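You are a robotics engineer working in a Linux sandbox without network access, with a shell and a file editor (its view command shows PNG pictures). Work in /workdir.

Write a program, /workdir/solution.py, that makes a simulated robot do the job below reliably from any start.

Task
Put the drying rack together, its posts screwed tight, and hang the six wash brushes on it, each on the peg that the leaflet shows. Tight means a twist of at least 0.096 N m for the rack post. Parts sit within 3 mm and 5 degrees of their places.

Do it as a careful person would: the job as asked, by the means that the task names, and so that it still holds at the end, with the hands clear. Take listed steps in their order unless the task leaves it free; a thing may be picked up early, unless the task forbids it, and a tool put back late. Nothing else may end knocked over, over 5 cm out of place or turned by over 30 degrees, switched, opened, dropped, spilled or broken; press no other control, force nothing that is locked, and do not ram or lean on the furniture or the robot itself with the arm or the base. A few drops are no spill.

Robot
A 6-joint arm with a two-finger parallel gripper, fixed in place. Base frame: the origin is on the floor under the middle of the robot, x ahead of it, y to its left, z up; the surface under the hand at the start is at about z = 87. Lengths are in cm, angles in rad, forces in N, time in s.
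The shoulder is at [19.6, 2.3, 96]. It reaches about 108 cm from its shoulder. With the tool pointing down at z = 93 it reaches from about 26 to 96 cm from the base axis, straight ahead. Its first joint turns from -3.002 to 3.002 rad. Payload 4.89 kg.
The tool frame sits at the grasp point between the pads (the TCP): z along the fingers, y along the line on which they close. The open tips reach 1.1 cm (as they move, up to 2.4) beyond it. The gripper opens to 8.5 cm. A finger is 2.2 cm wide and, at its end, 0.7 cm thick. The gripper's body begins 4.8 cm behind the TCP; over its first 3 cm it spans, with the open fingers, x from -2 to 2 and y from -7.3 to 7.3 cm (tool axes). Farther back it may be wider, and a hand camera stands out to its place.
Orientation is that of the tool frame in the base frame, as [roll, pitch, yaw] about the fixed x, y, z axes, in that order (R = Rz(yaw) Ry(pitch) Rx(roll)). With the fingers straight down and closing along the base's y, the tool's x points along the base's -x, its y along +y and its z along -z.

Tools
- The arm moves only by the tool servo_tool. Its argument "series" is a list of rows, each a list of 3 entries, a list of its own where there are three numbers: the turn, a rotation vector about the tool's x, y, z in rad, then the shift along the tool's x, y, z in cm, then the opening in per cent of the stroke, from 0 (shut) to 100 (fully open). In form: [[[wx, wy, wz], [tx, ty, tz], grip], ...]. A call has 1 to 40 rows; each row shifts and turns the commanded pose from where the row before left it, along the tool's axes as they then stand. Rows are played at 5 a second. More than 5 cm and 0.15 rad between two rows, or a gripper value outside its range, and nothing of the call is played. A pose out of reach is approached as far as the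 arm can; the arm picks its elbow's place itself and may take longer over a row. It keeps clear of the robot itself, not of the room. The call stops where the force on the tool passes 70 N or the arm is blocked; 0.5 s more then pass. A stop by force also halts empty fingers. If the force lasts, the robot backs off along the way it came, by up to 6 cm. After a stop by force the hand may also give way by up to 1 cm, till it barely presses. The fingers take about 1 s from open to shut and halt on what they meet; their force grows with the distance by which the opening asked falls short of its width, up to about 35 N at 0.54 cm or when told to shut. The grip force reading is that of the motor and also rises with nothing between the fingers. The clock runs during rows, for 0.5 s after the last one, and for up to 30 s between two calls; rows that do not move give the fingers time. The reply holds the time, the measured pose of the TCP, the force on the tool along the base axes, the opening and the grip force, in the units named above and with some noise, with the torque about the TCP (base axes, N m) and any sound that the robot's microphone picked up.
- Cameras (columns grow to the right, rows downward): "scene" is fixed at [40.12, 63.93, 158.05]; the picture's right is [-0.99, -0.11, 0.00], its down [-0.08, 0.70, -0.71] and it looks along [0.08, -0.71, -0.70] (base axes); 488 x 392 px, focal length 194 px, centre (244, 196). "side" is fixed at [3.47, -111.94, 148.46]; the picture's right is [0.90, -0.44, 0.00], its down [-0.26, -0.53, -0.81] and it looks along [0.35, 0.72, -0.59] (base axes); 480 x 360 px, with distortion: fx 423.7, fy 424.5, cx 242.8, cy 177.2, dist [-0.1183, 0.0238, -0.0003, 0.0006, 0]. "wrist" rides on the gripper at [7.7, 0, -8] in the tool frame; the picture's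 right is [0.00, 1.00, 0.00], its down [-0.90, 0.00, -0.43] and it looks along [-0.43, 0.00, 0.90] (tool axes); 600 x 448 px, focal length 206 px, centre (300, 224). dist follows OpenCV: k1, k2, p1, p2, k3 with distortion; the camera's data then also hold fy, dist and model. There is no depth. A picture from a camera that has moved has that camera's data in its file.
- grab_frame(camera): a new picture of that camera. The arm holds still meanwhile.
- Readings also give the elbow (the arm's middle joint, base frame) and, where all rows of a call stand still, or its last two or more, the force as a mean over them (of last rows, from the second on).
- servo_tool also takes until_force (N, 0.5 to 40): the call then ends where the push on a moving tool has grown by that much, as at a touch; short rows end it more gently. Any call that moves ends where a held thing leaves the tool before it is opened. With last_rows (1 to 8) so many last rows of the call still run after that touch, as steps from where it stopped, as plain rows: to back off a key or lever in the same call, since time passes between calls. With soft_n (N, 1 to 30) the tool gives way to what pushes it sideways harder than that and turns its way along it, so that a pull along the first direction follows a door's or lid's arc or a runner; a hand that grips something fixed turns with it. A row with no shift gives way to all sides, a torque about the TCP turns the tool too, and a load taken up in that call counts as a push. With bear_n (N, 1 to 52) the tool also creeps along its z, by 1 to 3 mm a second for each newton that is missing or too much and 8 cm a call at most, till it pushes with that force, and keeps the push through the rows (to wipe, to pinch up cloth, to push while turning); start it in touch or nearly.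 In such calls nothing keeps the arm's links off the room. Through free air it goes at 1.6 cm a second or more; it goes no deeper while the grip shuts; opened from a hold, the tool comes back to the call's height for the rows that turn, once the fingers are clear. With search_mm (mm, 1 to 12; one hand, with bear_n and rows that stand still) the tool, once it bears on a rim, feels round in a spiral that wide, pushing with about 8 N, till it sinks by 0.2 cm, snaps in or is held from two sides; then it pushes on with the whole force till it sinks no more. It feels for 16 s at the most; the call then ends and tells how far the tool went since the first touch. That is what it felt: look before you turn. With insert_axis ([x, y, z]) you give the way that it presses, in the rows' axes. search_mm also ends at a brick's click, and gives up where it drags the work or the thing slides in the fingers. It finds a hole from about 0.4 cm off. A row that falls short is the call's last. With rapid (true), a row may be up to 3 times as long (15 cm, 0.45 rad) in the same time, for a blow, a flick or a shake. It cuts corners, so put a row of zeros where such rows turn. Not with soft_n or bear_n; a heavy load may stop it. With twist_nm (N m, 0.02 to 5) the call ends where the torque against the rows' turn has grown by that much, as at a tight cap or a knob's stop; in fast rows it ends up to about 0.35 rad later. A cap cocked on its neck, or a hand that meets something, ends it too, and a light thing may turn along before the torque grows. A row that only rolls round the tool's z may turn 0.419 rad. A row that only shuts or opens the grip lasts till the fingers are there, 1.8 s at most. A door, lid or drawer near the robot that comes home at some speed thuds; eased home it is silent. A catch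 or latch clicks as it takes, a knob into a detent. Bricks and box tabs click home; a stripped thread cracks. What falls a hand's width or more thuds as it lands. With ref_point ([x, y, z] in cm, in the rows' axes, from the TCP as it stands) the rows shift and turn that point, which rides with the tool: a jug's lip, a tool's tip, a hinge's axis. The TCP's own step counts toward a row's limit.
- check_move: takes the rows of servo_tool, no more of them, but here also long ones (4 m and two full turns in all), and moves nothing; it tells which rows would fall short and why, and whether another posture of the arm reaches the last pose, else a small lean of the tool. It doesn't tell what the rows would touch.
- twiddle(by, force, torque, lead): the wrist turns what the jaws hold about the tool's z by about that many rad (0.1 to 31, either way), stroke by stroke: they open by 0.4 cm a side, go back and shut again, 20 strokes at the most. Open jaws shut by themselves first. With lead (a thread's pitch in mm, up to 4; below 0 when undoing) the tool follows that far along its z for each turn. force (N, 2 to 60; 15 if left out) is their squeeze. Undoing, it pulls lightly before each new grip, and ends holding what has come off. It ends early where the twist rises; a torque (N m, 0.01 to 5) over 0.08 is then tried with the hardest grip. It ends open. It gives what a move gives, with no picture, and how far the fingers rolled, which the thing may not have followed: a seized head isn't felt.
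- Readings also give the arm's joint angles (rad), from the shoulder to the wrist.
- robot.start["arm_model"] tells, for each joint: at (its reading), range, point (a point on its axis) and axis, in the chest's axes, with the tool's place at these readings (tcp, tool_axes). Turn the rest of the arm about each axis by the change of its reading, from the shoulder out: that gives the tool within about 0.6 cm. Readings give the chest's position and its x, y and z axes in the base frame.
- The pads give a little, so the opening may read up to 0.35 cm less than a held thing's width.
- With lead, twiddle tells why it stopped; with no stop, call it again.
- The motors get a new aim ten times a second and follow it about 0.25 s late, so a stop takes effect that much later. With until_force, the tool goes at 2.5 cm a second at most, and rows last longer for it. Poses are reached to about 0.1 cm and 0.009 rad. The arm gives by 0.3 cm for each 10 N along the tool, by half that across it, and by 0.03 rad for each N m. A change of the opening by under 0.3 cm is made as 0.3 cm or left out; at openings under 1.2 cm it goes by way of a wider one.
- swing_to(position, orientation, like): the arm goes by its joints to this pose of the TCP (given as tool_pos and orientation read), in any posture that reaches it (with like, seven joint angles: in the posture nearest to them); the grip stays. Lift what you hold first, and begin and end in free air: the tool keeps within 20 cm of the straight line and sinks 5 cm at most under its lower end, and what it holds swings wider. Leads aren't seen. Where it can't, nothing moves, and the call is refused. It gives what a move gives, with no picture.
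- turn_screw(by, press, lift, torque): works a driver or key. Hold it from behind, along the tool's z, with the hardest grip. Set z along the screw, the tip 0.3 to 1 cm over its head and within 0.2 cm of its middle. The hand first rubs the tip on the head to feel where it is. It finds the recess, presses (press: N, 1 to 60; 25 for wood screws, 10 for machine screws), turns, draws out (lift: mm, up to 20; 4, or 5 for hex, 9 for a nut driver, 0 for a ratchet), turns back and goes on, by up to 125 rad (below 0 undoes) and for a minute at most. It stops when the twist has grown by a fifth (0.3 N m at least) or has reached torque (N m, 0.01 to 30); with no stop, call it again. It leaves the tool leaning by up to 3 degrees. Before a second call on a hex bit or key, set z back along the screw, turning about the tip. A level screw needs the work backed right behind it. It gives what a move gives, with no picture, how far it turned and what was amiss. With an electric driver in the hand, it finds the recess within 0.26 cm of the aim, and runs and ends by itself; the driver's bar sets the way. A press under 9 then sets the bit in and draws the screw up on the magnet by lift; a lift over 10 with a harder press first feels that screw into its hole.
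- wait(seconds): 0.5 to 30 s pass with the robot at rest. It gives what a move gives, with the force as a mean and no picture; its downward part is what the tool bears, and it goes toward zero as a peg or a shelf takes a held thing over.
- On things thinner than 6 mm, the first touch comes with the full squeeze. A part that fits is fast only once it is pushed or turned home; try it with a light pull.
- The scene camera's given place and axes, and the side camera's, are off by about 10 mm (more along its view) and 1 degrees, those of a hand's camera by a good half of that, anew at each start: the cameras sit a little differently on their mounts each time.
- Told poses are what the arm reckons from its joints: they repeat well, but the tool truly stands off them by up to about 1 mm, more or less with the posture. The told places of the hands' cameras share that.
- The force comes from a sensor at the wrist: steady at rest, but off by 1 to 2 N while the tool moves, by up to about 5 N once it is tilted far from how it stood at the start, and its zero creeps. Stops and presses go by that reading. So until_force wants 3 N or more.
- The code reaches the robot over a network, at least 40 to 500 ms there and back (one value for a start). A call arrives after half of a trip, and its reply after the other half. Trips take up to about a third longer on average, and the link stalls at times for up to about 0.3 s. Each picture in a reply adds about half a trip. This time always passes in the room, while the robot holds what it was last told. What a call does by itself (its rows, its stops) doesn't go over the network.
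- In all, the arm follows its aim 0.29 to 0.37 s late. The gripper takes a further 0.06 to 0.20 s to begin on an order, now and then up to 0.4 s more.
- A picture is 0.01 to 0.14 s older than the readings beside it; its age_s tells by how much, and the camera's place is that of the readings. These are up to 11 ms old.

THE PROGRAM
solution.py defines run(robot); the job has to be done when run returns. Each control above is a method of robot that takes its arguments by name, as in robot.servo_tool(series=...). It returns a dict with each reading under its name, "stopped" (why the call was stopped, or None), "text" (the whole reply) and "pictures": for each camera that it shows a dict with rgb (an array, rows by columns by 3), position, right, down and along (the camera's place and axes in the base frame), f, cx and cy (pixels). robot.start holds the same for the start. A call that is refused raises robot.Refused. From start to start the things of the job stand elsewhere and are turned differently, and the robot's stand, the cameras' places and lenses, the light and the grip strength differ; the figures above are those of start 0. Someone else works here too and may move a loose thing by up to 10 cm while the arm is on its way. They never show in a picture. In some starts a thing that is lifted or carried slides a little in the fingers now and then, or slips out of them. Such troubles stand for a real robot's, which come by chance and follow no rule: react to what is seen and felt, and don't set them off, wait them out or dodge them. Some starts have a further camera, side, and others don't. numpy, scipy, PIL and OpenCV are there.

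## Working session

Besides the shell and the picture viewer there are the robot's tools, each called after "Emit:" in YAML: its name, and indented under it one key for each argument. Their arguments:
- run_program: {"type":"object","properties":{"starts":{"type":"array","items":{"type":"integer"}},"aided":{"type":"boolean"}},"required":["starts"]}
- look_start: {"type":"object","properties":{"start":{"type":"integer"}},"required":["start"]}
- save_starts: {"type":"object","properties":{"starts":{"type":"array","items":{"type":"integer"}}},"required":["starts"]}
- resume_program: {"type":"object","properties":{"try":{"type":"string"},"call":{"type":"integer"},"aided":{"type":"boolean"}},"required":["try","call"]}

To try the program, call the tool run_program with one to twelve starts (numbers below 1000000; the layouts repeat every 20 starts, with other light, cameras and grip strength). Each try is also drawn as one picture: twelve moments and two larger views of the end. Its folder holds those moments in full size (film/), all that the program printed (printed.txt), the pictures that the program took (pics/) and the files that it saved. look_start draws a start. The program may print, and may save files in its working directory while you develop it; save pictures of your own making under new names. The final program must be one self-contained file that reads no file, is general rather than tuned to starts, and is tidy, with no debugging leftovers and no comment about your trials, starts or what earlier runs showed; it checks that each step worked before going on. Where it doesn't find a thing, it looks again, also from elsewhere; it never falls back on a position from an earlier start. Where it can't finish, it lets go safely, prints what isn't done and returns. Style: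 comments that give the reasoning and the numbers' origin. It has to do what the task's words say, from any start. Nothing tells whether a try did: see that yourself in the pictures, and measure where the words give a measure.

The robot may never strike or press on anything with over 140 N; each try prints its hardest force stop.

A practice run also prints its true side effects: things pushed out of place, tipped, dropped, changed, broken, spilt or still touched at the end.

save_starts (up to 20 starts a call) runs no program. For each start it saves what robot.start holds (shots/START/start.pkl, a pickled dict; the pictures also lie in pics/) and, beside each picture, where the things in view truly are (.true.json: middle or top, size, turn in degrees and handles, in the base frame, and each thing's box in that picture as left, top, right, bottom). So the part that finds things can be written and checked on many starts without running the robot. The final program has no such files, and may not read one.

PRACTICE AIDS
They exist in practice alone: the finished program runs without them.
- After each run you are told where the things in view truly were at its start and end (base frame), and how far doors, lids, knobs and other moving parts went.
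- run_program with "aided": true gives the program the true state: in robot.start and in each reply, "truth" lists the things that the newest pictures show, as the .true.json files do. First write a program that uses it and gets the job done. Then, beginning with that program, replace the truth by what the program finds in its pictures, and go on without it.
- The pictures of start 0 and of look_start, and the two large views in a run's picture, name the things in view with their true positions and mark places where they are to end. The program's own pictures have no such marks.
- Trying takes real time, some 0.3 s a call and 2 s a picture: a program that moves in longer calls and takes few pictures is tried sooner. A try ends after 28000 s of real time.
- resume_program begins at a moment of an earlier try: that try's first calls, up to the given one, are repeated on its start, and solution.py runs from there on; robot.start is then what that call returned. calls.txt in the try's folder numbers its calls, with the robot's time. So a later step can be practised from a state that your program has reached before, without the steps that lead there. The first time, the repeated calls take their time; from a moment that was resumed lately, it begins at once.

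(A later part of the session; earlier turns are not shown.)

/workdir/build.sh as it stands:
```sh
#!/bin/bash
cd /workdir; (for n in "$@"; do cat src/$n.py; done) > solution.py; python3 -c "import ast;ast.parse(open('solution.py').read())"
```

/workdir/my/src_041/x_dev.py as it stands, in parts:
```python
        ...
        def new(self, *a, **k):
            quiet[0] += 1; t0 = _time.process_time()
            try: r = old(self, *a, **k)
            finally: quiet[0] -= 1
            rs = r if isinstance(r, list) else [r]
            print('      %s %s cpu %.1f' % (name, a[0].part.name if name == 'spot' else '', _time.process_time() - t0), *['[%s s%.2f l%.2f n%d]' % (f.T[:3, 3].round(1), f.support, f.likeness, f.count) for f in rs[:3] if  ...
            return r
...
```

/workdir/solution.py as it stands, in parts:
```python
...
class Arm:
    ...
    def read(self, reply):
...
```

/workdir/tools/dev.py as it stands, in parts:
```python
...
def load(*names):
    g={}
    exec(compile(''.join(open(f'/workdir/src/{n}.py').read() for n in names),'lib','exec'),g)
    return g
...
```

```bash
cd /workdir && cat src/f_bench.py; sed -n 222,262p src/g_job.py
```

```text
# ---------------------------------------------------------------------------------------------
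# The bench: what is known to be where, how to get about, and how to look for things.
# ---------------------------------------------------------------------------------------------
# A doubt of a pose is four numbers: sideways and up in cm, tilt and turn in rad. One view tells
# little about depth, so a thing whose height is known is fitted in its plane only.
IN_PLANE = (0.4, 0.0, 0.0, 0.04)
TABLE = 87.0  # the height that the task gives; a touch finds it exactly


def raised(T, height):
    return shift(z=height) @ T


class Thing:
    def __init__(self, part):
        self.part = part
        self.T = None  # where it was last seen
        self.lost = True  # it isn't known to be there now
        self.seat = None  # its pose in the base's axes, once it is seen in its place
        self.tight = False  # of a post: the twist was felt
        self.tried = []  # the grips that it has been taken by
        self.missed = []  # the places on it where the fingers have failed since it was last held

    @property
    def middle(self):
        return apply(self.T, self.part.middle)


class Bench:
    def __init__(self, robot):
        self.robot, self.arm = robot, Arm(robot)
        self.lens = None
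        self.base, self.rail, self.holder = Thing(BASE), Thing(RAIL), Thing(HOLDER)
        self.dishes, self.posts = [Thing(DISH), Thing(DISH)], [Thing(POST), Thing(POST)]
        self.brushes = [Thing(part) for part in BRUSHES]
        self.things = [self.base, *self.posts, self.holder, *self.dishes, self.rail, *self.brushes]
        self.flat = [*self.dishes, self.rail, *self.brushes]  # these are long in x, and can land on edge
        self.held = self.grip = self.hold = None  # the thing in the hand, and the tool in its axes
        # The desk's axes are those of the base as first found, with y toward the leaflet. Until
        # then the whole table counts as filled to the leaflet's height, 26.5 cm.
        self.desk = shift(z=TABLE)
        self.fixtures = [block((-200, -200, -50), (200, 200, 27.5), self.desk)]
        self.rest_bars = {}

    @property
    def table(self):
        return self.desk[2, 3]

    def on_table(self, T):
        return level(*T[:2, 3], self.table, heading(T))

    def inward(self, place):
        """The heading from a place to the arm's foot: the camera's easiest side."""
        return bearing(self.arm.chain.foot[:2] - place[:2])

    def outward(self, place, angle):
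        """The turn that leans the fingers at a place away from the foot, and so brings the wrist nearer."""
        return spin(apply(spin(Z, self.inward(place)), Y), angle)

    def from_front(self, place):
        """The side, counted from the inward one, that is the desk's front."""
        return wrap(heading(self.desk) - np.pi / 2 - self.inward(place))

    # Getting about.

    def blocks(self, *without):
        return [one for thing in self.things if thing.T is not None and thing not in without
                for one in thing.part.blocks(thing.T)]

    def room(self, *without, width=None, loaded=True):
        """The room without some things; leaving out the base leaves out what sits on it."""
        if self.base in without:
            without += tuple(thing for thing in self.things if thing.seat is not None)
        load = frame_points(self.held.part.blocks(inv(self.hold))) if self.held and loaded else None
        blocks = self.fixtures + sum(self.rest_bars.values(), []) + self.blocks(self.held, *without)
        return Room(self.arm, blocks, load, width)

    def way_to(self, goal):
        foot = self.arm.chain.foot
        middle = bearing(goal[:3, 3] + self.arm.aim[:3, 3] - 2 * foot)
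        # Stations: before the base and its left end, at an easy reach, and before either end of the way.
        stations = [*apply(self.desk, [(0, -12, 0), (-12, -8, 0)])[:, :2],
                    foot[:2] + 50 * np.array([np.cos(middle), np.sin(middle)]),
                    *(T[:2, 3] - 12 * self.desk[:2, 1] for T in (self.arm.aim, goal))]
        return self.room().path(self.arm.aim, goal, self.table + np.array([6, 8, 11, 15, 20, 25, 31]), stations)

    def travel(self, goal, **pace):
        way = self.way_to(goal)
        if way is None:
            raise Trouble("no clear way leads to %s" % np.round(goal[:3, 3]))
        self.arm.go(*way, **pace)

    # Looking.

    def snap(self):
        picture = self.robot.grab_frame(camera="wrist")["pictures"]["wrist"]
        if self.lens is None:
            self.lens = Lens(inv(self.arm.T) @ told_camera(picture))
        # The picture's axes are given more finely than the tool's angles.
        hand = pose(self.arm.T[:3, 3], (told_camera(picture) @ inv(self.lens.told))[:3, :3])
        if self.held:
            self.held.T = hand @ inv(self.hold)
        return View(picture, hand, self.arm.width, self.lens)

    def view_from(self, goal):
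        """A view from this pose, or from as near to it as an empty hand gets. None if no way leads there."""
        way = self.way_to(goal)
        if way is None:
            return None
        try:
            self.arm.go(*way)
        except Trouble:
            if self.held:
                raise
        return self.snap()

    def look(self, target, distance, sides, tilt=0.0, most=1):
        """Views of a place from the first `most` of these sides that the arm can get to. The
        sides count from the inward one; where the arm is too short, the hand leans outward."""
        views, inward = [], self.inward(target)
        for side in sides:
            room = self.room()
            turns = (self.outward(target, away) @ hand_turn(inward + side, tilt) for away in (0.0, 0.2, 0.4, 0.6))
            poses = (gaze(self.lens.mount, target, turn, distance) for turn in turns)
            taken = (self.view_from(T) for T in poses if room.gap(T, raised(T, -2)) > 2.0)
            views += itertools.islice(filter(None, taken), 1)
            if len(views) == most:
                break
        return views

    def measure(self, thing, T, views, doubt, pivot=None):
        """Fit a thing near T. The doubt holds about its middle, or, as six numbers, in the axes
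        of a given pivot. The posts and the rail, once seated, count as part of the base."""
        part = thing.part
        if pivot is None:
            pivot, doubt = pose(part.middle, T[:3, :3].T), np.array(doubt)[[0, 0, 1, 2, 2, 3]]
        places = {other: other.T for other in self.things if not other.lost or other is self.base}
        places.update({other: T @ other.seat for other in self.things if thing is self.base and other.seat is not None})
        places[thing] = T
        joined = [other for other in (*self.posts, self.rail) if thing is self.base and other.seat is not None]
        pairs = []
        for piece in [thing] + joined:
            edges = Edges(moved(inv(T @ pivot) @ places[piece], piece.part.edges.table))
            screens = sum((other.part.blocks(place) for other, place in places.items() if other is not piece), [])
            pairs += [(edges, view.behind(screens)) for view in views]
        found = fit(pairs, T @ pivot, doubt)
        found.T = found.T @ inv(pivot)
        paint = apply(found.T, part.paint)
        agree = [one for _, view in pairs[:len(views)]
                 for one in part.likeness(tone(view.colours(paint)) - view.wood)[view.shows(paint)]]
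        found.likeness = np.sum(agree) / max(len(agree), 4)
        return found

    def follow(self, thing, T, views, doubts, pivot=None):
        """Fit a thing under ever wider doubts. It counts as having moved farther only if that
        fits clearly better: the fits of a thing that stood still differ by up to 0.07, or a few points."""
        best = None
        for doubt in doubts:
            found = self.measure(thing, T, views, doubt, pivot)
            if best is None or (found.score > best.score + 0.08 and found.hits > best.hits + 6):
                best = found
        return best

    def settle(self, thing, T):
        """Note where a thing is. What sits on the base goes with it, and a brush that lies at
        the rest's height tells where the rest's bars are."""
        thing.T, thing.lost = T, False
        for other in self.things:
            if thing is self.base and other.seat is not None:
                other.T = T @ other.seat
        if thing in self.brushes and lean(T) < 0.03 and abs(T[2, 3] - self.table - ON_REST) < 0.15:
            self.rest_bars.setdefault(thing, [block(low, high, T) for low, high in REST_BARS])

    def plausible(self, thing, T):
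        """On the desk, not one of the leaflet's drawings, and not in the place of its twin."""
        middle = apply(T, thing.part.middle)
        x, y, _ = apply(inv(self.desk), middle)
        twins = [other for other in self.things if other.part is thing.part and other is not thing and not other.lost]
        return (-55 < x < 35 and -35 < y < (5.5 if abs(x) < 18 else 28)
                and all(norm((twin.middle - middle)[:2]) > 1.7 for twin in twins))

    def spot(self, thing, views, centre, half, rests, doubt=IN_PLANE):
        """The fits that a search of these views leads to, best first. A rest of None is upright."""
        fits = []
        for rest in rests:
            if rest is None:
                places = search_standing(0.99, self.table + 4, self.table + 16, views, centre, half)
                guesses = [shift(x, y, self.table + HOLDER_TOP) for x, y in places]
            else:
                guesses = search_lying(thing.part, raised(rest, self.table), views, centre, half)
            guesses = [T for T in guesses if self.plausible(thing, T)][:6]
            fits += [self.measure(thing, T, views, doubt) for T in guesses]
        return sorted((found for found in fits if self.plausible(thing, found.T)), key=lambda found: -found.merit)

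    # Finding the desk, and the camera's true place.

    def sight_base(self, view, centre, half):
        """The base as one view shows it, while the camera's place is still in doubt."""
        guesses = search_lying(BASE, shift(z=self.table), [view], centre, half)[:4]
        fits = []
        for T in guesses + [self.base.T] * (not self.base.lost):
            T = self.measure(self.base, T, [view], (1.2, 2.0, 0.015, 0.03)).T
            fits.append(self.measure(self.base, T, [view], (0.1, 0.1, 0.1, 0.01, 0.01, 0.01), np.eye(4)))
        return max([found for found in fits if found.count > 200], key=lambda found: found.merit, default=Fit(None))

    def sweep(self, direction):
        """A view outward from 50 cm off the foot, high over whatever stands on the table."""
        place = self.arm.chain.foot * (1, 1, 0) + (50 * np.cos(direction), 50 * np.sin(direction), self.table + 31)
        return self.view_from(pose(place) @ hand_turn(direction + np.pi, -0.35))

    def find_desk(self):
        foot = self.arm.chain.foot
        swing = PAST_MAST - self.arm.reply["joint angles"][0]
        if swing > 0:  # with its elbow caught behind the mast, the arm can't rise
            self.arm.go(pose(foot) @ spin(Z, swing) @ pose(-foot) @ self.arm.T)
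        first = bearing(self.arm.T[:3, 3] - foot)
        self.base.lost = True
        for swing in (0.0, 0.5, -0.5, 1.0, -1.0, 1.5, -1.5, 2.0, -2.0):
            view = self.sweep(first + swing)
            if view is None:
                continue
            eye, along = view.camera[:3, 3], view.camera[:3, 2]
            found = self.sight_base(view, eye + along * (self.table - eye[2]) / along[2], 45)
            if found.merit > 0.45:
                view = self.sweep(bearing(found.T[:3, 3] - foot)) or view
                found = self.sight_base(view, found.T[:3, 3], 20)
            if found.merit > 0.55:
                break
        else:
            raise Trouble("the rack's base is nowhere to be seen")
        # Bare table shows in front of the base, and the leaflet behind it.
        T = self.on_table(found.T)
        patch = box(np.linspace(-12, 12, 25), np.linspace(-20, -7, 14), (0,))

        def woodiness(desk):
            places = apply(desk, patch)
            hue = (tone(view.colours(places)) - view.wood)[view.shows(places), 1:]
            return np.sum(norm(hue, axis=1) < 0.07) / max(len(hue), 20)

        self.set_desk(max((T, T @ spin(Z, np.pi)), key=woodiness))
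        self.settle(self.base, T)
        self.calibrate_camera()

    def set_desk(self, desk):
        """Box in the table, the wall and the leaflet, which leans back at 53 degrees from just
        behind the base. Until the survey, all to the left of the base counts as high as a post."""
        self.desk = desk
        self.fixtures = [block((-200, -32, -50), (200, 40, 0), desk), block((-200, 28, 0), (200, 60, 100), desk),
                         block((-27, 0, -20), (27, 36, 0), desk @ shift(y=6) @ spin(X, np.radians(53))),
                         block((-55, -14, 0), (-16, 30, 20.5), desk)]

    def calibrate_camera(self):
        """Sight the base from several sides, tilts and distances; from afar first, as the
        camera's error may put the base 3 cm from where it seems to be."""
        base, views = self.base, []
        for distance, tilt, sides, most in ((32, 0.0, (0, 1.6, -1.6, 0.9, -0.9), 3), (28, 0.45, (0.3, -0.8, 1.2), 1),
                                            (18, 0.0, (-1.2, 1.2, 0, 2.0, -2.0), 2), (18, 0.45, (0.8, -0.5, 0), 1),
                                            (20, -0.25, (0, 0.8, -0.8), 1)):
            new = self.look(base.middle - 3 * self.desk[:3, 1], distance, sides, tilt, most)
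            sightings = [(view, self.sight_base(view, base.middle, 16)) for view in new]
            sightings = self.sight_again(views, 0.4) + [pair for pair in sightings if pair[1].merit > 0.55]
            views = [view for view, _ in sightings]
            if len(sightings) >= 2:
                last = sightings[-1][1].T
                self.settle(base, calibrate(self.lens, level(*last[:2, 3], base.T[2, 3], heading(last)), sightings)[0])
                self.desk = raised(self.desk, base.T[2, 3] - self.table)
        self.lens.doubt_px = 4
        sightings = self.sight_again(views, 0.2)
        T, agreeing = calibrate(self.lens, base.T, sightings) if len(sightings) >= 5 else (None, 0)
        if agreeing < 5:
            self.lens, self.desk = Lens(self.lens.told), raised(self.desk, TABLE - self.table)
            raise Trouble("only %d views of the base agree" % agreeing)
        self.settle(base, T)
        self.set_desk(T if T[:3, 1] @ self.desk[:3, 1] > 0 else T @ spin(Z, np.pi))
        # The views leave the height in doubt by 0.2 cm, and with it the camera's own; a touch doesn't.
        self.settle(base, calibrate(self.lens, raised(T, self.touch_base()), sightings, 0.01)[0])
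        self.set_desk(base.T if base.T[:3, 1] @ self.desk[:3, 1] > 0 else base.T @ spin(Z, np.pi))

    def sight_again(self, views, doubt):
        fits = [fit([(BASE.edges, view)], self.base.T, np.repeat([doubt, doubt / 40], 3)) for view in views]
        return [(view, found) for view, found in zip(views, fits) if found.merit > 0.55]

    def touch_base(self):
        """How much higher than it looks a light touch finds the base's top, between the studs."""
        tips = tip_reach(self.arm.fingers(1.4))
        place = apply(self.base.T, (0, STUDS[0][1], BASE_TOP + tips))
        room, poses = self.room(), (pose(place) @ hand_turn(self.inward(place) + side) for side in ROUND)
        at = next((T for T in poses if room.gap(raised(T, 1.5), raised(T, 4)) > 1.0), None)
        if at is None:
            return 0.0
        self.travel(raised(at, 1.5))
        touched = self.arm.feel(raised(at, -0.8), 4.0, stride=0.15)
        higher = self.arm.T[2, 3] - at[2, 3]
        self.arm.go(raised(at, 4))
        if not touched or higher > 0.7:
            raise Trouble("the base's top is not felt where it is seen")
        return higher

    # Finding the things.

    def overview(self, side=0.0):
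        """Views of the desk's middle and of its left, from 40 cm and from the front."""
        views = []
        for place, swing in (((-2, -10, 0), 0.0), ((-26, -8, 0), 0.0), ((-18, -6, 0), -1.0)):
            target = apply(self.desk, place)
            front = self.from_front(target) + swing + side
            views += self.look(target, 40, (front, front + 0.5, front - 0.5, 0.0))
        return views

    def review(self, views, centre, half):
        """Check the loose things that these views show, and search them for those that are missing."""
        loose = [thing for thing in self.things if thing.seat is None and thing not in (self.base, self.held)]
        for thing in loose:
            if not thing.lost:
                found = self.measure(thing, thing.T, views, IN_PLANE)
                thing.lost = found.count > 100 and not found.good
        for thing in loose:
            if thing.lost:
                rest = None if thing in self.posts else shift(z=ON_REST) if thing in self.brushes else np.eye(4)
                fits = self.spot(thing, views, centre, half, [rest])
                if fits and fits[0].merit > 0.52:
                    self.settle(thing, fits[0].T)

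    def survey(self):
        self.review(self.overview(), apply(self.desk, (-12, -8, 0)), 36)
        for post in self.posts:
            if post.lost:
                self.find(post)
        # Behind the posts, 6 cm or more from them, stands a jar that is 18 cm high.
        behind = max(apply(inv(self.desk), post.middle)[1] for post in self.posts) + 5.0
        self.fixtures[-1] = block((-55, behind, 0), (-22, 30, 18.2), self.desk)
        for twins in (self.dishes, self.posts):
            twins.sort(key=lambda thing: np.inf if thing.lost else thing.middle @ self.desk[:3, 0])

    def find(self, thing):
        """Look for a thing that may not be where it was: first round there, then all over the desk."""
        part = thing.part
        rests = [raised(rest, z) for rest in part.rests for z in (0.0, 1.3)] + [None] * (part is POST)
        for attempt in range(4):
            if attempt % 2 == 0 and thing.T is not None:
                centre, half = np.r_[thing.middle[:2], self.table], 22
                views = self.look(centre, 34, np.array([0.8, -0.8, 0, 0.4, -0.4]) + 0.3 * attempt, -0.1, 2)
            else:
                centre, half = apply(self.desk, (-10, -5, 0)), 42
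                views = self.overview(0.35 * (attempt - 1))
            if not views:
                continue
            fits = []
            if thing.T is not None:
                fits = [self.follow(thing, thing.T, views, [(far, far, 0.1 * far, 0.1 * far) for far in (0.5, 1.2)])]
            if not fits or fits[0].merit < 0.58:
                fits += self.spot(thing, views, centre, half, rests, (0.6, 0.8, 0.1, 0.05))
            guesses = [found.T for found in sorted(fits, key=lambda found: -found.merit) if found.merit > 0.2]
            for _ in range(2):
                if not guesses:
                    break
                thing.T = guesses[0]
                near = [norm(apply(T, part.middle) - thing.middle) < 6 for T in guesses]
                tilt = -0.25 if thing.middle[2] < self.table + 5 else -0.5
                close = self.look(thing.middle, 22, (0.8, -0.8, 0, 1.6, -1.6), tilt, 2) or views
                found = self.tumbled(thing, list(itertools.compress(guesses, near))[:3], views, close)
                if found.merit > 0.5:
                    self.settle(thing, self.levelled(thing, found, close).T)
                    return self.review(views, centre, half)
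                guesses = [T for T, tried in zip(guesses, near) if not tried]
        raise Missing("the %s is nowhere to be seen" % part.name)

    def tumbled(self, thing, guesses, views, close):
        """Fit a thing that may have fallen on or against something: as guessed, and unless that
        fits well, also rolled and pitched."""
        best, middle = Fit(None), pose(thing.part.middle)
        for pitch, roll in itertools.product((0, 0.3, -0.3), (0, 0.5, -0.5, 1.0, -1.0)):
            for T in guesses:
                start = T @ middle @ spin(Y, pitch) @ spin(X, roll) @ inv(middle)
                found = self.measure(thing, start, views + close, (0.5, 0.8, 0.2, 0.05))
                found = self.measure(thing, found.T, close, (0.2, 0.2, 0.05, 0.02))
                if found.merit > best.merit + 0.03:
                    best = found
            if best.merit > 0.62 or thing not in self.flat:
                break
        return best

    def levelled(self, thing, found, views):
        """The same fit with the thing lying flat or standing upright, unless that fits worse."""
        if thing is self.base and found.T[2, 3] < self.table + 0.35:  # on a dish it would be 0.65 higher
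            return Fit(self.on_table(found.T))
        middle = pose(apply(found.T, thing.part.middle))
        for rest in [np.eye(4), *thing.part.rests]:
            up = found.T[:3, :3] @ rest[2, :3]
            if up[2] > 0.97:
                T = middle @ spin(unit(np.cross(up, Z)), np.arccos(min(up[2], 1))) @ inv(middle) @ found.T
                flat = self.measure(thing, T, views, (0.15, 0.15, 0.0, 0.02))
                if flat.merit > found.merit - 0.03:
                    return flat
        return found
    def set_down(self, serves=lambda T: True):
        """Lay the held thing on a free patch of table, if possible in a pose that serves."""
        part, rough, room = self.held.part, self.grip.rough, self.room(width=self.grip.opening)
        poses = [level(x, y, 0, yaw + np.pi / 2) @ pose(-apply(rest, part.middle) * (1, 1, 0)) @ rest
                 for rest in (part.rests[0], np.eye(4)) for y in (-13, -17, -10, -20)
                 for x in (0, -5, 5, -10, 10) for yaw in ROUND]
        # Other people's things lie to the right of the patch where the parts were laid out.
        poses = [self.desk @ T for T in poses if apply(T, part.edges.place)[:, 0].max() < 13.5]
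        rolled = spin(X, np.arctan2(*self.held.T[2, 1:3]) if rough else 0.0)  # the fingers stay upright
        hands = [(T, room.grounded(T @ rolled @ self.hold, self.table + 0.1)) for T in poses]
        roomy = [(T, hand) for T, hand in hands if hand[2, 2] < -0.6
                 and room.gap(hand, raised(hand, 3), hand @ shift(z=-5)) > (3.0 if rough else 1.2)]
        for _, hand in itertools.chain((pair for pair in roomy if serves(pair[0])), roomy):
            way = self.way_to(raised(hand, 3))
            if way:
                self.arm.go(*way)
                self.arm.feel(raised(hand, -1.5), 4.0)
                return self.ease_over() if rough and self.arm.width < part.size[2] + 0.3 else self.let_go()
        raise Trouble("there is no room to lay the %s down" % part.name)

    def ease_over(self):
        """Let go of a thing that stands on edge, and tip it onto its flat side with one finger.
        That finger rises as it pushes, or the thing would only slide along."""
        thing = self.held
        self.open_hand()
        start = self.room().grounded(self.arm.aim, self.table + thing.part.size[2] + 0.15)
        push = (self.grip.opening / 2 + thing.part.size[2] + 0.3) * (0.4 * Z - unit(thing.T[:3, 2] * (1, 1, 0)))
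        self.arm.go(start, pose(push) @ start, pose(push + 4 * Z) @ start, stride=0.4)

    def recover(self):
        """After trouble: note if the held thing is gone, and bring empty fingers clear."""
        self.arm.aim = self.arm.T.copy()
        if self.held and (self.arm.emptied or self.arm.width < self.grip.width - 0.35):
            self.open_hand()
        room, back = self.room(), self.drawn_back(self.arm.aim, 5.0)
        if not self.held and room.gap(self.arm.aim) < 1.0 and room.gaps(back)[0] is not None:
            self.arm.play(self.arm.route([back], stride=1.0))

    def empty_hand(self):
        """Put down what the hand still holds: on a free patch, or else on whatever lies below it."""
        try:
```

```bash
cd /workdir && ./build.sh a_geom b_arm c_vision c_search d_parts e_room f_bench g_job && awk 'length>120{print FILENAME": "FNR}' solution.py; python3 - <<'E'
import ast,re,collections
s=open('/workdir/solution.py').read()
t=ast.parse(s)
words=collections.Counter(re.findall(r'[A-Za-z_]\w*',s))
names=set()
for n in ast.walk(t):
    if isinstance(n,(ast.FunctionDef,ast.ClassDef)): names.add(n.name)
    if isinstance(n,ast.Name) and isinstance(n.ctx,ast.Store): names.add(n.id)
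    if isinstance(n,ast.Attribute) and isinstance(n.ctx,ast.Store): names.add(n.attr)
    if isinstance(n,ast.alias): names.add(n.asname or n.name)
print('once:',[n for n in names if words[n]<2])
print([l for l in s.splitlines() if re.search(r'truth|open\(|pickle|print\(|TODO|debug|start \d|layout',l)])
print(len(s.splitlines()))
E
cp solution.py my/final_049.py; rm -rf my/src_049; cp -r src my/src_049; md5sum solution.py
```

```text
once: []
['                print("%s: %s" % (name, trouble))', '        print("Not in place: %s." % ", ".join(missing) if missing else "The rack is built, and the brushes hang on it.")']
2047
b8a57e14df53d1f34e308517be0cef61  solution.py
```

Emit:
run_program:
  starts: [330,331,333,334,335,338]
  aided: false

```text
start 330: the program ran to its end; ended at 902 s after 319 calls; force stops 0; side effects: none; picture: runs/049_start330/film.png
truly, at the start (base frame, cm): drying rack base middle [78.5, -29.7, 88.6], turned -92.0 degrees; drip dish middle [65.8, -17.3, 87.8], turned -89.0 degrees; drip dish middle [66.3, -36.5, 87.8], turned 86.0 degrees; peg rail middle [58.0, -29.9, 87.8], turned -85.0 degrees; red wash brush middle [63.0, 1.4, 88.5], turned -88.0 degrees; yellow wash brush middle [62.8, 13.7, 88.5], turned -88.0 degrees; green wash brush middle [63.7, -6.8, 88.5], turned -88.0 degrees; blue wash brush middle [63.4, 9.6, 88.5], turned -88.0 degrees; white wash brush middle [64.0, -2.7, 88.5], turned -88.0 degrees; black wash brush middle [63.9, 5.5, 88.5], turned -88.0 degrees; rack post middle [80.2, 5.5, 97.6], turned -122.0 degrees; rack post middle [76.9, 0.1, 97.6], turned -122.0 degrees; dropper middle [70.0, -48.0, 87.7], turned -160.0 degrees
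truly, at the end (base frame, cm): drying rack base middle [79.0, -29.9, 88.6], turned -95.0 degrees; drip dish middle [76.8, -35.5, 89.1], turned -95.0 degrees; drip dish middle [77.8, -24.0, 89.1], turned 85.0 degrees; peg rail middle [79.9, -30.0, 106.6], turned -95.0 degrees; red wash brush middle [79.5, -20.5, 99.6], turned -94.0 degrees; yellow wash brush middle [79.4, -24.2, 99.8], turned -95.0 degrees; green wash brush middle [78.9, -28.1, 100.0], turned -95.0 degrees; blue wash brush middle [78.6, -31.8, 100.2], turned -94.0 degrees; white wash brush middle [78.4, -35.6, 100.4], turned -95.0 degrees; black wash brush middle [77.8, -39.5, 100.6], turned -95.0 degrees; rack post middle [82.1, -22.6, 98.4], turned 66.0 degrees; rack post middle [80.8, -37.7, 98.4], turned 58.0 degrees; post holder middle [77.3, -14.6, 88.1], turned 178.0 degrees; drying rack leaflet middle [96.0, -24.3, 100.3], turned -88.0 degrees; dropper middle [70.0, -48.0, 87.7], turned -160.0 degrees; lid middle [92.0, 6.0, 103.7], turned -180.0 degrees
truly, parts that move: art cupboard drawer slides from 0 (shut) to 445 (open) mm: 0 at the start, 0 to 0 on the way, 0 at the end
left post: the post stands on its stud, and has to be taken from above
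The rack is built, and the brushes hang on it.

start 331: the program ran to its end; ended at 810 s after 288 calls; force stops 0; side effects: none; picture: runs/049_start331/film.png
truly, at the start (base frame, cm): drying rack base middle [78.8, -24.4, 88.6], turned 97.0 degrees; drip dish middle [67.7, -20.5, 87.8], turned -87.0 degrees; drip dish middle [67.6, -36.3, 87.8], turned -90.0 degrees; peg rail middle [57.9, -25.9, 87.8], turned -100.0 degrees; red wash brush middle [60.5, 0.9, 88.5], turned -84.0 degrees; yellow wash brush middle [59.5, 13.2, 88.5], turned -84.0 degrees; green wash brush middle [61.7, -7.2, 88.5], turned -84.0 degrees; blue wash brush middle [60.3, 9.1, 88.5], turned -84.0 degrees; white wash brush middle [61.7, -3.1, 88.5], turned -84.0 degrees; black wash brush middle [61.1, 5.1, 88.5], turned -84.0 degrees; rack post middle [76.3, 3.3, 97.6], turned -94.0 degrees; rack post middle [75.9, -3.1, 97.6], turned -94.0 degrees
truly, at the end (base frame, cm): drying rack base middle [78.3, -24.4, 88.6], turned -83.0 degrees; drip dish middle [75.9, -18.9, 89.1], turned -83.0 degrees; drip dish middle [77.3, -30.4, 89.1], turned -83.0 degrees; peg rail middle [79.2, -24.3, 106.6], turned -83.0 degrees; red wash brush middle [76.7, -15.1, 99.6], turned -83.0 degrees; yellow wash brush middle [77.3, -18.8, 99.8], turned -83.0 degrees; green wash brush middle [77.6, -22.6, 100.0], turned -83.0 degrees; blue wash brush middle [78.1, -26.4, 100.2], turned -83.0 degrees; white wash brush middle [78.6, -30.1, 100.4], turned -83.0 degrees; black wash brush middle [78.9, -33.9, 100.7], turned -83.0 degrees; rack post middle [79.9, -16.6, 98.4], turned 94.0 degrees; rack post middle [81.7, -31.7, 98.4], turned 104.0 degrees; drying rack leaflet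 middle [97.3, -26.5, 100.3], turned -90.0 degrees; post holder middle [76.1, 0.1, 88.1], turned -94.0 degrees; lid middle [92.0, 6.0, 103.7], turned -180.0 degrees; dropper middle [70.0, -48.0, 87.7], turned -160.0 degrees
truly, parts that move: art cupboard drawer slides from 0 (shut) to 445 (open) mm: 0 at the start, 0 to 0 on the way, 0 at the end
left post: the post stopped 1.2 cm over its seat
left post: the post stands on its stud, and has to be taken from above
The rack is built, and the brushes hang on it.

start 333: the program ran to its end; ended at 768 s after 238 calls; force stops 0; side effects: none; picture: runs/049_start333/film.png
truly, at the start (base frame, cm): drying rack base middle [47.8, -51.3, 88.6], turned -91.0 degrees; drip dish middle [37.1, -49.8, 87.8], turned -111.0 degrees; drip dish middle [37.9, -64.9, 87.8], turned -86.0 degrees; peg rail middle [26.9, -55.7, 87.8], turned 81.0 degrees; red wash brush middle [33.8, -27.1, 88.5], turned -91.0 degrees; yellow wash brush middle [34.3, -14.8, 88.5], turned -91.0 degrees; green wash brush middle [34.0, -35.3, 88.5], turned -91.0 degrees; blue wash brush middle [34.6, -19.0, 88.5], turned -91.0 degrees; white wash brush middle [34.5, -31.3, 88.5], turned -91.0 degrees; black wash brush middle [34.9, -23.1, 88.5], turned -91.0 degrees; rack post middle [48.8, -25.0, 97.6], turned -86.0 degrees; rack post middle [49.3, -31.4, 97.6], turned -86.0 degrees; brush rest middle [35.0, -25.1, 87.6], turned -91.0 degrees; post holder middle [49.0, -28.2, 88.1], turned -86.0 degrees; lid middle [62.0, -24.0, 103.7], turned -180.0 degrees; art cupboard drawer middle [42.7, -50.0, 73.9], slid to 0.0 (shut 0.0, open 44.5)
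truly, at the end (base frame, cm): drying rack base middle [47.8, -51.3, 88.6], turned -91.0 degrees; drip dish middle [46.2, -45.5, 89.1], turned -91.0 degrees; drip dish middle [45.9, -57.0, 89.1], turned -91.0 degrees; peg rail middle [48.7, -51.3, 106.6], turned -91.0 degrees; red wash brush middle [47.7, -41.8, 99.6], turned -91.0 degrees; yellow wash brush middle [47.6, -45.6, 99.8], turned -92.0 degrees; green wash brush middle [47.4, -49.4, 100.0], turned -91.0 degrees; blue wash brush middle [47.5, -53.2, 100.2], turned -91.0 degrees; white wash brush middle [47.5, -57.0, 100.4], turned -91.0 degrees; black wash brush middle [47.1, -60.7, 100.6], turned -91.0 degrees; rack post middle [50.5, -43.7, 98.4], turned 104.0 degrees; rack post middle [50.1, -58.9, 98.4], turned 94.0 degrees; drying rack leaflet middle [65.2, -57.0, 100.3], turned -90.0 degrees; lid middle [62.0, -24.0, 103.7], turned -180.0 degrees; post holder middle [49.0, -28.2, 88.1], turned -86.0 degrees; brush rest middle [35.0, -25.1, 87.6], turned -91.0 degrees
truly, parts that move: art cupboard drawer slides from 0 (shut) to 445 (open) mm: 0 at the start, 0 to 0 on the way, 0 at the end
The rack is built, and the brushes hang on it.

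start 334: the program ran to its end; ended at 902 s after 293 calls; force stops 0; side effects: none; picture: runs/049_start334/film.png
truly, at the start (base frame, cm): drying rack base middle [47.5, -65.2, 88.6], turned -85.0 degrees; drip dish middle [35.8, -55.7, 87.8], turned -91.0 degrees; drip dish middle [37.2, -68.4, 87.8], turned -90.0 degrees; peg rail middle [28.0, -63.4, 87.8], turned -91.0 degrees; red wash brush middle [31.5, -35.2, 88.5], turned -100.0 degrees; yellow wash brush middle [33.9, -23.2, 88.5], turned -100.0 degrees; green wash brush middle [30.4, -43.4, 88.5], turned -100.0 degrees; blue wash brush middle [33.5, -27.3, 88.5], turned -100.0 degrees; white wash brush middle [31.5, -39.4, 88.5], turned -100.0 degrees; black wash brush middle [33.2, -31.4, 88.5], turned -100.0 degrees; rack post middle [45.0, -37.1, 97.6], turned -90.0 degrees; rack post middle [45.0, -43.5, 97.6], turned -90.0 degrees; brush rest middle [33.0, -33.4, 87.6], turned -100.0 degrees; post holder middle [45.0, -40.3, 88.1], turned -90.0 degrees
truly, at the end (base frame, cm): drying rack base middle [46.1, -63.6, 88.6], turned -85.0 degrees; drip dish middle [43.8, -58.0, 89.1], turned -85.0 degrees; drip dish middle [44.9, -69.6, 89.1], turned -85.0 degrees; peg rail middle [47.0, -63.6, 106.6], turned -85.0 degrees; red wash brush middle [44.8, -54.2, 99.6], turned -84.0 degrees; yellow wash brush middle [45.1, -57.9, 99.8], turned -85.0 degrees; green wash brush middle [45.6, -61.8, 100.0], turned -85.0 degrees; blue wash brush middle [46.0, -65.6, 100.2], turned 95.0 degrees; white wash brush middle [46.2, -69.4, 100.4], turned -85.0 degrees; black wash brush middle [46.5, -73.1, 100.7], turned -85.0 degrees; rack post middle [47.9, -55.9, 98.4], turned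 97.0 degrees; rack post middle [49.2, -71.0, 98.4], turned 101.0 degrees; drying rack leaflet middle [67.1, -61.6, 100.3], turned -90.0 degrees; post holder middle [45.0, -40.3, 88.1], turned -90.0 degrees; dropper middle [40.0, -83.0, 87.7], turned -160.0 degrees; brush rest middle [33.0, -33.4, 87.6], turned -100.0 degrees
truly, parts that move: art cupboard drawer slides from 0 (shut) to 445 (open) mm: 0 at the start, 0 to 0 on the way, 0 at the end
left dish: there is no room to lay the dish down
blue brush: it slipped out of the fingers
The rack is built, and the brushes hang on it.

start 335: the program ran to its end; ended at 691 s after 237 calls; force stops 0; side effects: none; picture: runs/049_start335/film.png
truly, at the start (base frame, cm): drying rack base middle [43.4, -63.8, 88.6], turned -77.0 degrees; drip dish middle [29.1, -56.2, 87.8], turned -92.0 degrees; drip dish middle [31.8, -69.3, 87.8], turned -86.0 degrees; peg rail middle [21.6, -60.4, 87.8], turned -92.0 degrees; red wash brush middle [24.7, -32.9, 88.5], turned -90.0 degrees; yellow wash brush middle [24.9, -20.6, 88.5], turned -90.0 degrees; green wash brush middle [25.1, -41.1, 88.5], turned -90.0 degrees; blue wash brush middle [25.3, -24.7, 88.5], turned -90.0 degrees; white wash brush middle [25.5, -37.0, 88.5], turned -90.0 degrees; black wash brush middle [25.7, -28.8, 88.5], turned -90.0 degrees; rack post middle [42.6, -36.9, 97.6], turned -61.0 degrees; rack post middle [45.7, -42.6, 97.6], turned -61.0 degrees; brush rest middle [25.9, -30.8, 87.6], turned -90.0 degrees; post holder middle [44.1, -39.7, 88.1], turned -61.0 degrees
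truly, at the end (base frame, cm): drying rack base middle [43.4, -63.8, 88.6], turned -77.0 degrees; drip dish middle [40.4, -58.5, 89.1], turned -77.0 degrees; drip dish middle [43.0, -69.8, 89.1], turned -77.0 degrees; peg rail middle [44.2, -63.6, 106.6], turned -77.0 degrees; red wash brush middle [40.8, -54.5, 99.6], turned -77.0 degrees; yellow wash brush middle [41.8, -58.3, 99.8], turned -77.0 degrees; green wash brush middle [42.7, -61.9, 100.0], turned -77.0 degrees; blue wash brush middle [43.5, -65.7, 100.2], turned -77.0 degrees; white wash brush middle [44.3, -69.4, 100.4], turned -77.0 degrees; black wash brush middle [45.1, -73.1, 100.6], turned -77.0 degrees; rack post middle [44.1, -55.8, 98.4], turned 140.0 degrees; rack post middle [47.5, -70.6, 98.4], turned 136.0 degrees; drying rack leaflet middle [62.2, -61.5, 100.3], turned -90.0 degrees; dropper middle [35.0, -83.0, 87.7], turned -160.0 degrees; post holder middle [44.1, -39.7, 88.1], turned -61.0 degrees; lid middle [57.0, -29.0, 103.7], turned 180.0 degrees
truly, parts that move: art cupboard drawer slides from 0 (shut) to 445 (open) mm: 0 at the start, 0 to 0 on the way, 0 at the end
The rack is built, and the brushes hang on it.

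start 338: the program ran to its end; ended at 761 s after 246 calls; force stops 0; side effects: none; picture: runs/049_start338/film.png
truly, at the start (base frame, cm): drying rack base middle [48.4, -58.5, 88.6], turned -87.0 degrees; drip dish middle [39.2, -50.5, 87.8], turned -91.0 degrees; drip dish middle [37.4, -63.7, 87.8], turned -90.0 degrees; peg rail middle [27.1, -54.9, 87.8], turned -76.0 degrees; red wash brush middle [35.4, -30.1, 88.5], turned -92.0 degrees; yellow wash brush middle [36.0, -17.8, 88.5], turned -92.0 degrees; green wash brush middle [35.5, -38.3, 88.5], turned -92.0 degrees; blue wash brush middle [36.2, -21.9, 88.5], turned -92.0 degrees; white wash brush middle [36.0, -34.2, 88.5], turned -92.0 degrees; black wash brush middle [36.5, -26.0, 88.5], turned -92.0 degrees; rack post middle [50.6, -28.2, 97.6], turned -106.0 degrees; rack post middle [48.9, -34.3, 97.6], turned -106.0 degrees; lid middle [62.0, -24.0, 103.7], turned 180.0 degrees; glass storage jar middle [62.0, -24.0, 95.2], turned 180.0 degrees; post holder middle [49.7, -31.3, 88.1], turned -106.0 degrees; brush rest middle [36.6, -28.1, 87.6], turned -92.0 degrees
truly, at the end (base frame, cm): drying rack base middle [48.4, -58.5, 88.6], turned -87.0 degrees; drip dish middle [46.4, -52.8, 89.1], turned -87.0 degrees; drip dish middle [47.1, -64.4, 89.1], turned -87.0 degrees; peg rail middle [49.3, -58.4, 106.6], turned -87.0 degrees; red wash brush middle [47.5, -49.0, 99.6], turned -87.0 degrees; yellow wash brush middle [47.7, -52.9, 99.8], turned -87.0 degrees; green wash brush middle [48.0, -56.6, 100.0], turned -87.0 degrees; blue wash brush middle [48.1, -60.3, 100.2], turned -87.0 degrees; white wash brush middle [48.5, -64.3, 100.4], turned -87.0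 degrees; black wash brush middle [48.4, -68.0, 100.6], turned -86.0 degrees; rack post middle [50.5, -50.7, 98.4], turned 86.0 degrees; rack post middle [51.4, -65.9, 98.4], turned 78.0 degrees; drying rack leaflet middle [65.8, -57.1, 100.3], turned -90.0 degrees; dropper middle [40.0, -78.0, 87.7], turned -160.0 degrees; post holder middle [49.7, -31.3, 88.1], turned -106.0 degrees; brush rest middle [36.6, -28.1, 87.6], turned -92.0 degrees
truly, parts that move: art cupboard drawer slides from 0 (shut) to 445 (open) mm: 0 at the start, 0 to 0 on the way, 0 at the end
right dish: the dish is not where it was
The rack is built, and the brushes hang on it.
```

View /workdir/runs/049_start330/film.png

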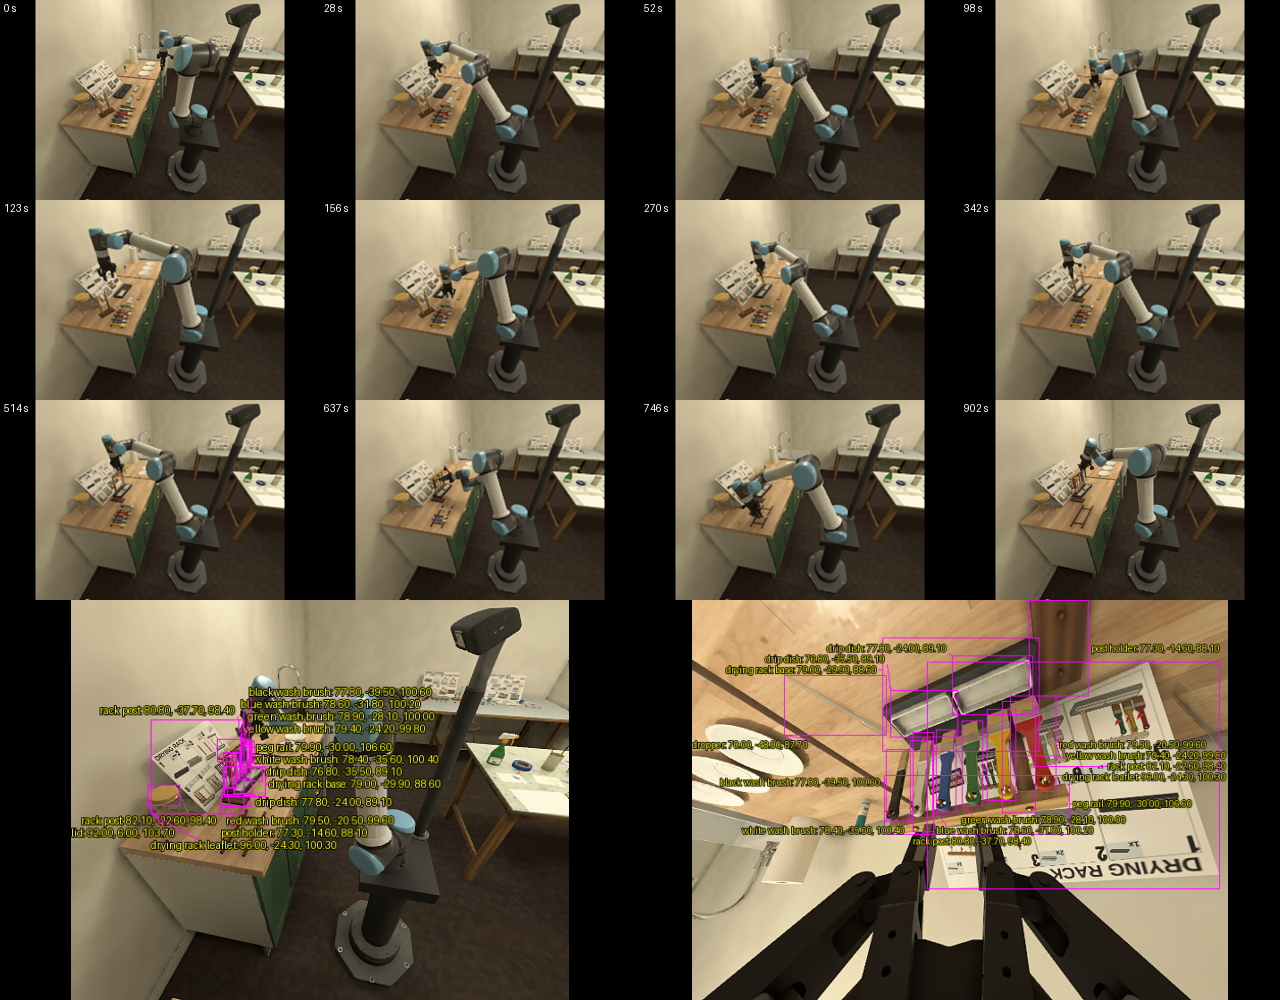

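```bash
cd /workdir/runs/049_start330 && ls . film pics | head -120; cat printed.txt; sed -n 60,175p calls.txt | cut -c1-170
```

```text
.:
calls.txt
film
film.png
pics
printed.txt
solution.py

film:
00_0s.png
01_28s.png
02_52s.png
03_98s.png
04_123s.png
05_156s.png
06_270s.png
07_342s.png
08_514s.png
09_637s.png
10_746s.png
11_902s.png

pics:
000_scene.json
000_scene.png
000_side.json
000_side.png
000_wrist.json
000_wrist.png
002_wrist.json
002_wrist.png
005_wrist.json
005_wrist.png
007_wrist.json
007_wrist.png
010_wrist.json
010_wrist.png
013_wrist.json
013_wrist.png
016_wrist.json
016_wrist.png
018_wrist.json
018_wrist.png
021_wrist.json
021_wrist.png
023_wrist.json
023_wrist.png
026_wrist.json
026_wrist.png
034_wrist.json
034_wrist.png
036_wrist.json
036_wrist.png
039_wrist.json
039_wrist.png
043_wrist.json
043_wrist.png
051_wrist.json
051_wrist.png
053_wrist.json
053_wrist.png
062_wrist.json
062_wrist.png
064_wrist.json
064_wrist.png
067_wrist.json
067_wrist.png
069_wrist.json
069_wrist.png
072_wrist.json
072_wrist.png
074_wrist.json
074_wrist.png
077_wrist.json
077_wrist.png
084_wrist.json
084_wrist.png
086_wrist.json
086_wrist.png
093_wrist.json
093_wrist.png
097_wrist.json
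097_wrist.png
104_wrist.json
104_wrist.png
116_wrist.json
116_wrist.png
118_wrist.json
118_wrist.png
125_wrist.json
125_wrist.png
127_wrist.json
127_wrist.png
130_wrist.json
130_wrist.png
138_wrist.json
138_wrist.png
140_wrist.json
140_wrist.png
143_wrist.json
143_wrist.png
145_wrist.json
145_wrist.png
147_wrist.json
147_wrist.png
160_wrist.json
160_wrist.png
163_wrist.json
163_wrist.png
171_wrist.json
171_wrist.png
173_wrist.json
173_wrist.png
175_wrist.json
175_wrist.png
181_wrist.json
181_wrist.png
186_wrist.json
186_wrist.png
192_wrist.json
left post: the post stands on its stud, and has to be taken from above
The rack is built, and the brushes hang on it.
60 148.1 s grab_frame
61 149.6 s servo_tool
62 152.1 s servo_tool
63 154.4 s servo_tool
64 155.9 s servo_tool
65 158.3 s servo_tool
66 158.4 s grab_frame
67 160.3 s servo_tool
68 160.3 s grab_frame
69 162.0 s servo_tool
70 163.1 s servo_tool
71 166.1 s servo_tool
72 167.6 s servo_tool
73 169.6 s servo_tool
74 169.6 s grab_frame
75 171.5 s servo_tool
76 177.8 s servo_tool
77 177.8 s grab_frame
78 179.3 s servo_tool
79 182.9 s servo_tool
80 184.7 s servo_tool
81 186.6 s servo_tool
82 192.8 s servo_tool
83 192.9 s grab_frame
84 194.6 s servo_tool
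85 197.7 s servo_tool
86 199.2 s servo_tool
87 200.4 s servo_tool
88 270.1 s twiddle
89 307.6 s twiddle
90 309.0 s servo_tool
91 311.5 s servo_tool
92 316.3 s servo_tool
93 316.4 s grab_frame
94 322.8 s servo_tool
95 322.9 s grab_frame
96 324.4 s servo_tool
97 327.9 s servo_tool
98 329.7 s servo_tool
99 331.6 s servo_tool
100 337.9 s servo_tool
101 337.9 s grab_frame
102 339.7 s servo_tool
103 339.8 s grab_frame
104 341.6 s servo_tool
105 341.6 s grab_frame
106 343.5 s servo_tool
107 344.6 s servo_tool
108 345.8 s servo_tool
109 349.0 s servo_tool
110 350.5 s servo_tool
111 353.1 s servo_tool
112 354.7 s servo_tool
113 354.7 s grab_frame
114 358.6 s servo_tool
115 358.7 s grab_frame
116 363.0 s servo_tool
117 363.0 s grab_frame
118 367.1 s servo_tool
119 367.1 s grab_frame
120 372.1 s servo_tool
121 372.2 s grab_frame
122 373.7 s servo_tool
123 377.2 s servo_tool
124 378.8 s servo_tool
125 380.3 s servo_tool
126 381.5 s servo_tool
127 449.6 s twiddle
128 487.3 s twiddle
129 488.6 s servo_tool
130 491.2 s servo_tool
131 496.4 s servo_tool
132 496.4 s grab_frame
133 498.2 s servo_tool
134 502.2 s servo_tool
135 502.3 s grab_frame
136 503.6 s servo_tool
137 506.1 s servo_tool
138 507.9 s servo_tool
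139 509.4 s servo_tool
140 511.1 s servo_tool
141 513.7 s servo_tool
142 513.8 s grab_frame
143 515.9 s servo_tool
144 515.9 s grab_frame
145 517.7 s servo_tool
146 517.8 s grab_frame
147 519.6 s servo_tool
148 523.7 s servo_tool
149 526.3 s servo_tool
150 527.8 s servo_tool
151 530.0 s servo_tool
152 530.0 s grab_frame
153 532.0 s servo_tool
154 541.0 s servo_tool
155 544.7 s servo_tool
156 544.7 s grab_frame
157 546.1 s servo_tool
158 548.8 s servo_tool
159 550.6 s servo_tool
160 552.1 s servo_tool
161 556.3 s servo_tool
162 556.4 s grab_frame
163 558.1 s servo_tool
164 558.2 s grab_frame
165 559.9 s servo_tool
166 561.1 s servo_tool
167 562.2 s servo_tool
168 565.8 s servo_tool
169 567.3 s servo_tool
170 568.7 s servo_tool
171 570.6 s servo_tool
172 570.7 s grab_frame
173 578.8 s servo_tool
174 578.8 s grab_frame
175 580.1 s servo_tool
```

```bash
cd /workdir/runs/049_start330 && python3 - <<'E'
from PIL import Image, ImageDraw
import glob,json
fs=sorted(glob.glob('pics/*_wrist.png'))
sel=[f for f in fs if 72<=int(f[5:8])<=147]
print(sel)
W=4
im=Image.new('RGB',(400*W,299*((len(sel)+W-1)//W)))
for i,f in enumerate(sel):
    t=Image.open(f).resize((400,299)); d=ImageDraw.Draw(t); j=json.load(open(f[:-4]+'.json'))
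    d.text((4,4),f[5:8]+' '+str([round(v,1) for v in j['position']]),fill=(255,255,0))
    im.paste(t,(400*(i%W),299*(i//W)))
im.save('/workdir/my/m330.png'); print(j.keys())
E
```

```text
['pics/072_wrist.png', 'pics/074_wrist.png', 'pics/077_wrist.png', 'pics/084_wrist.png', 'pics/086_wrist.png', 'pics/093_wrist.png', 'pics/097_wrist.png', 'pics/104_wrist.png', 'pics/116_wrist.png', 'pics/118_wrist.png', 'pics/125_wrist.png', 'pics/127_wrist.png', 'pics/130_wrist.png', 'pics/138_wrist.png', 'pics/140_wrist.png', 'pics/143_wrist.png', 'pics/145_wrist.png', 'pics/147_wrist.png']
dict_keys(['position', 'right', 'down', 'along', 'f', 'cx', 'cy', 'age_s'])
```

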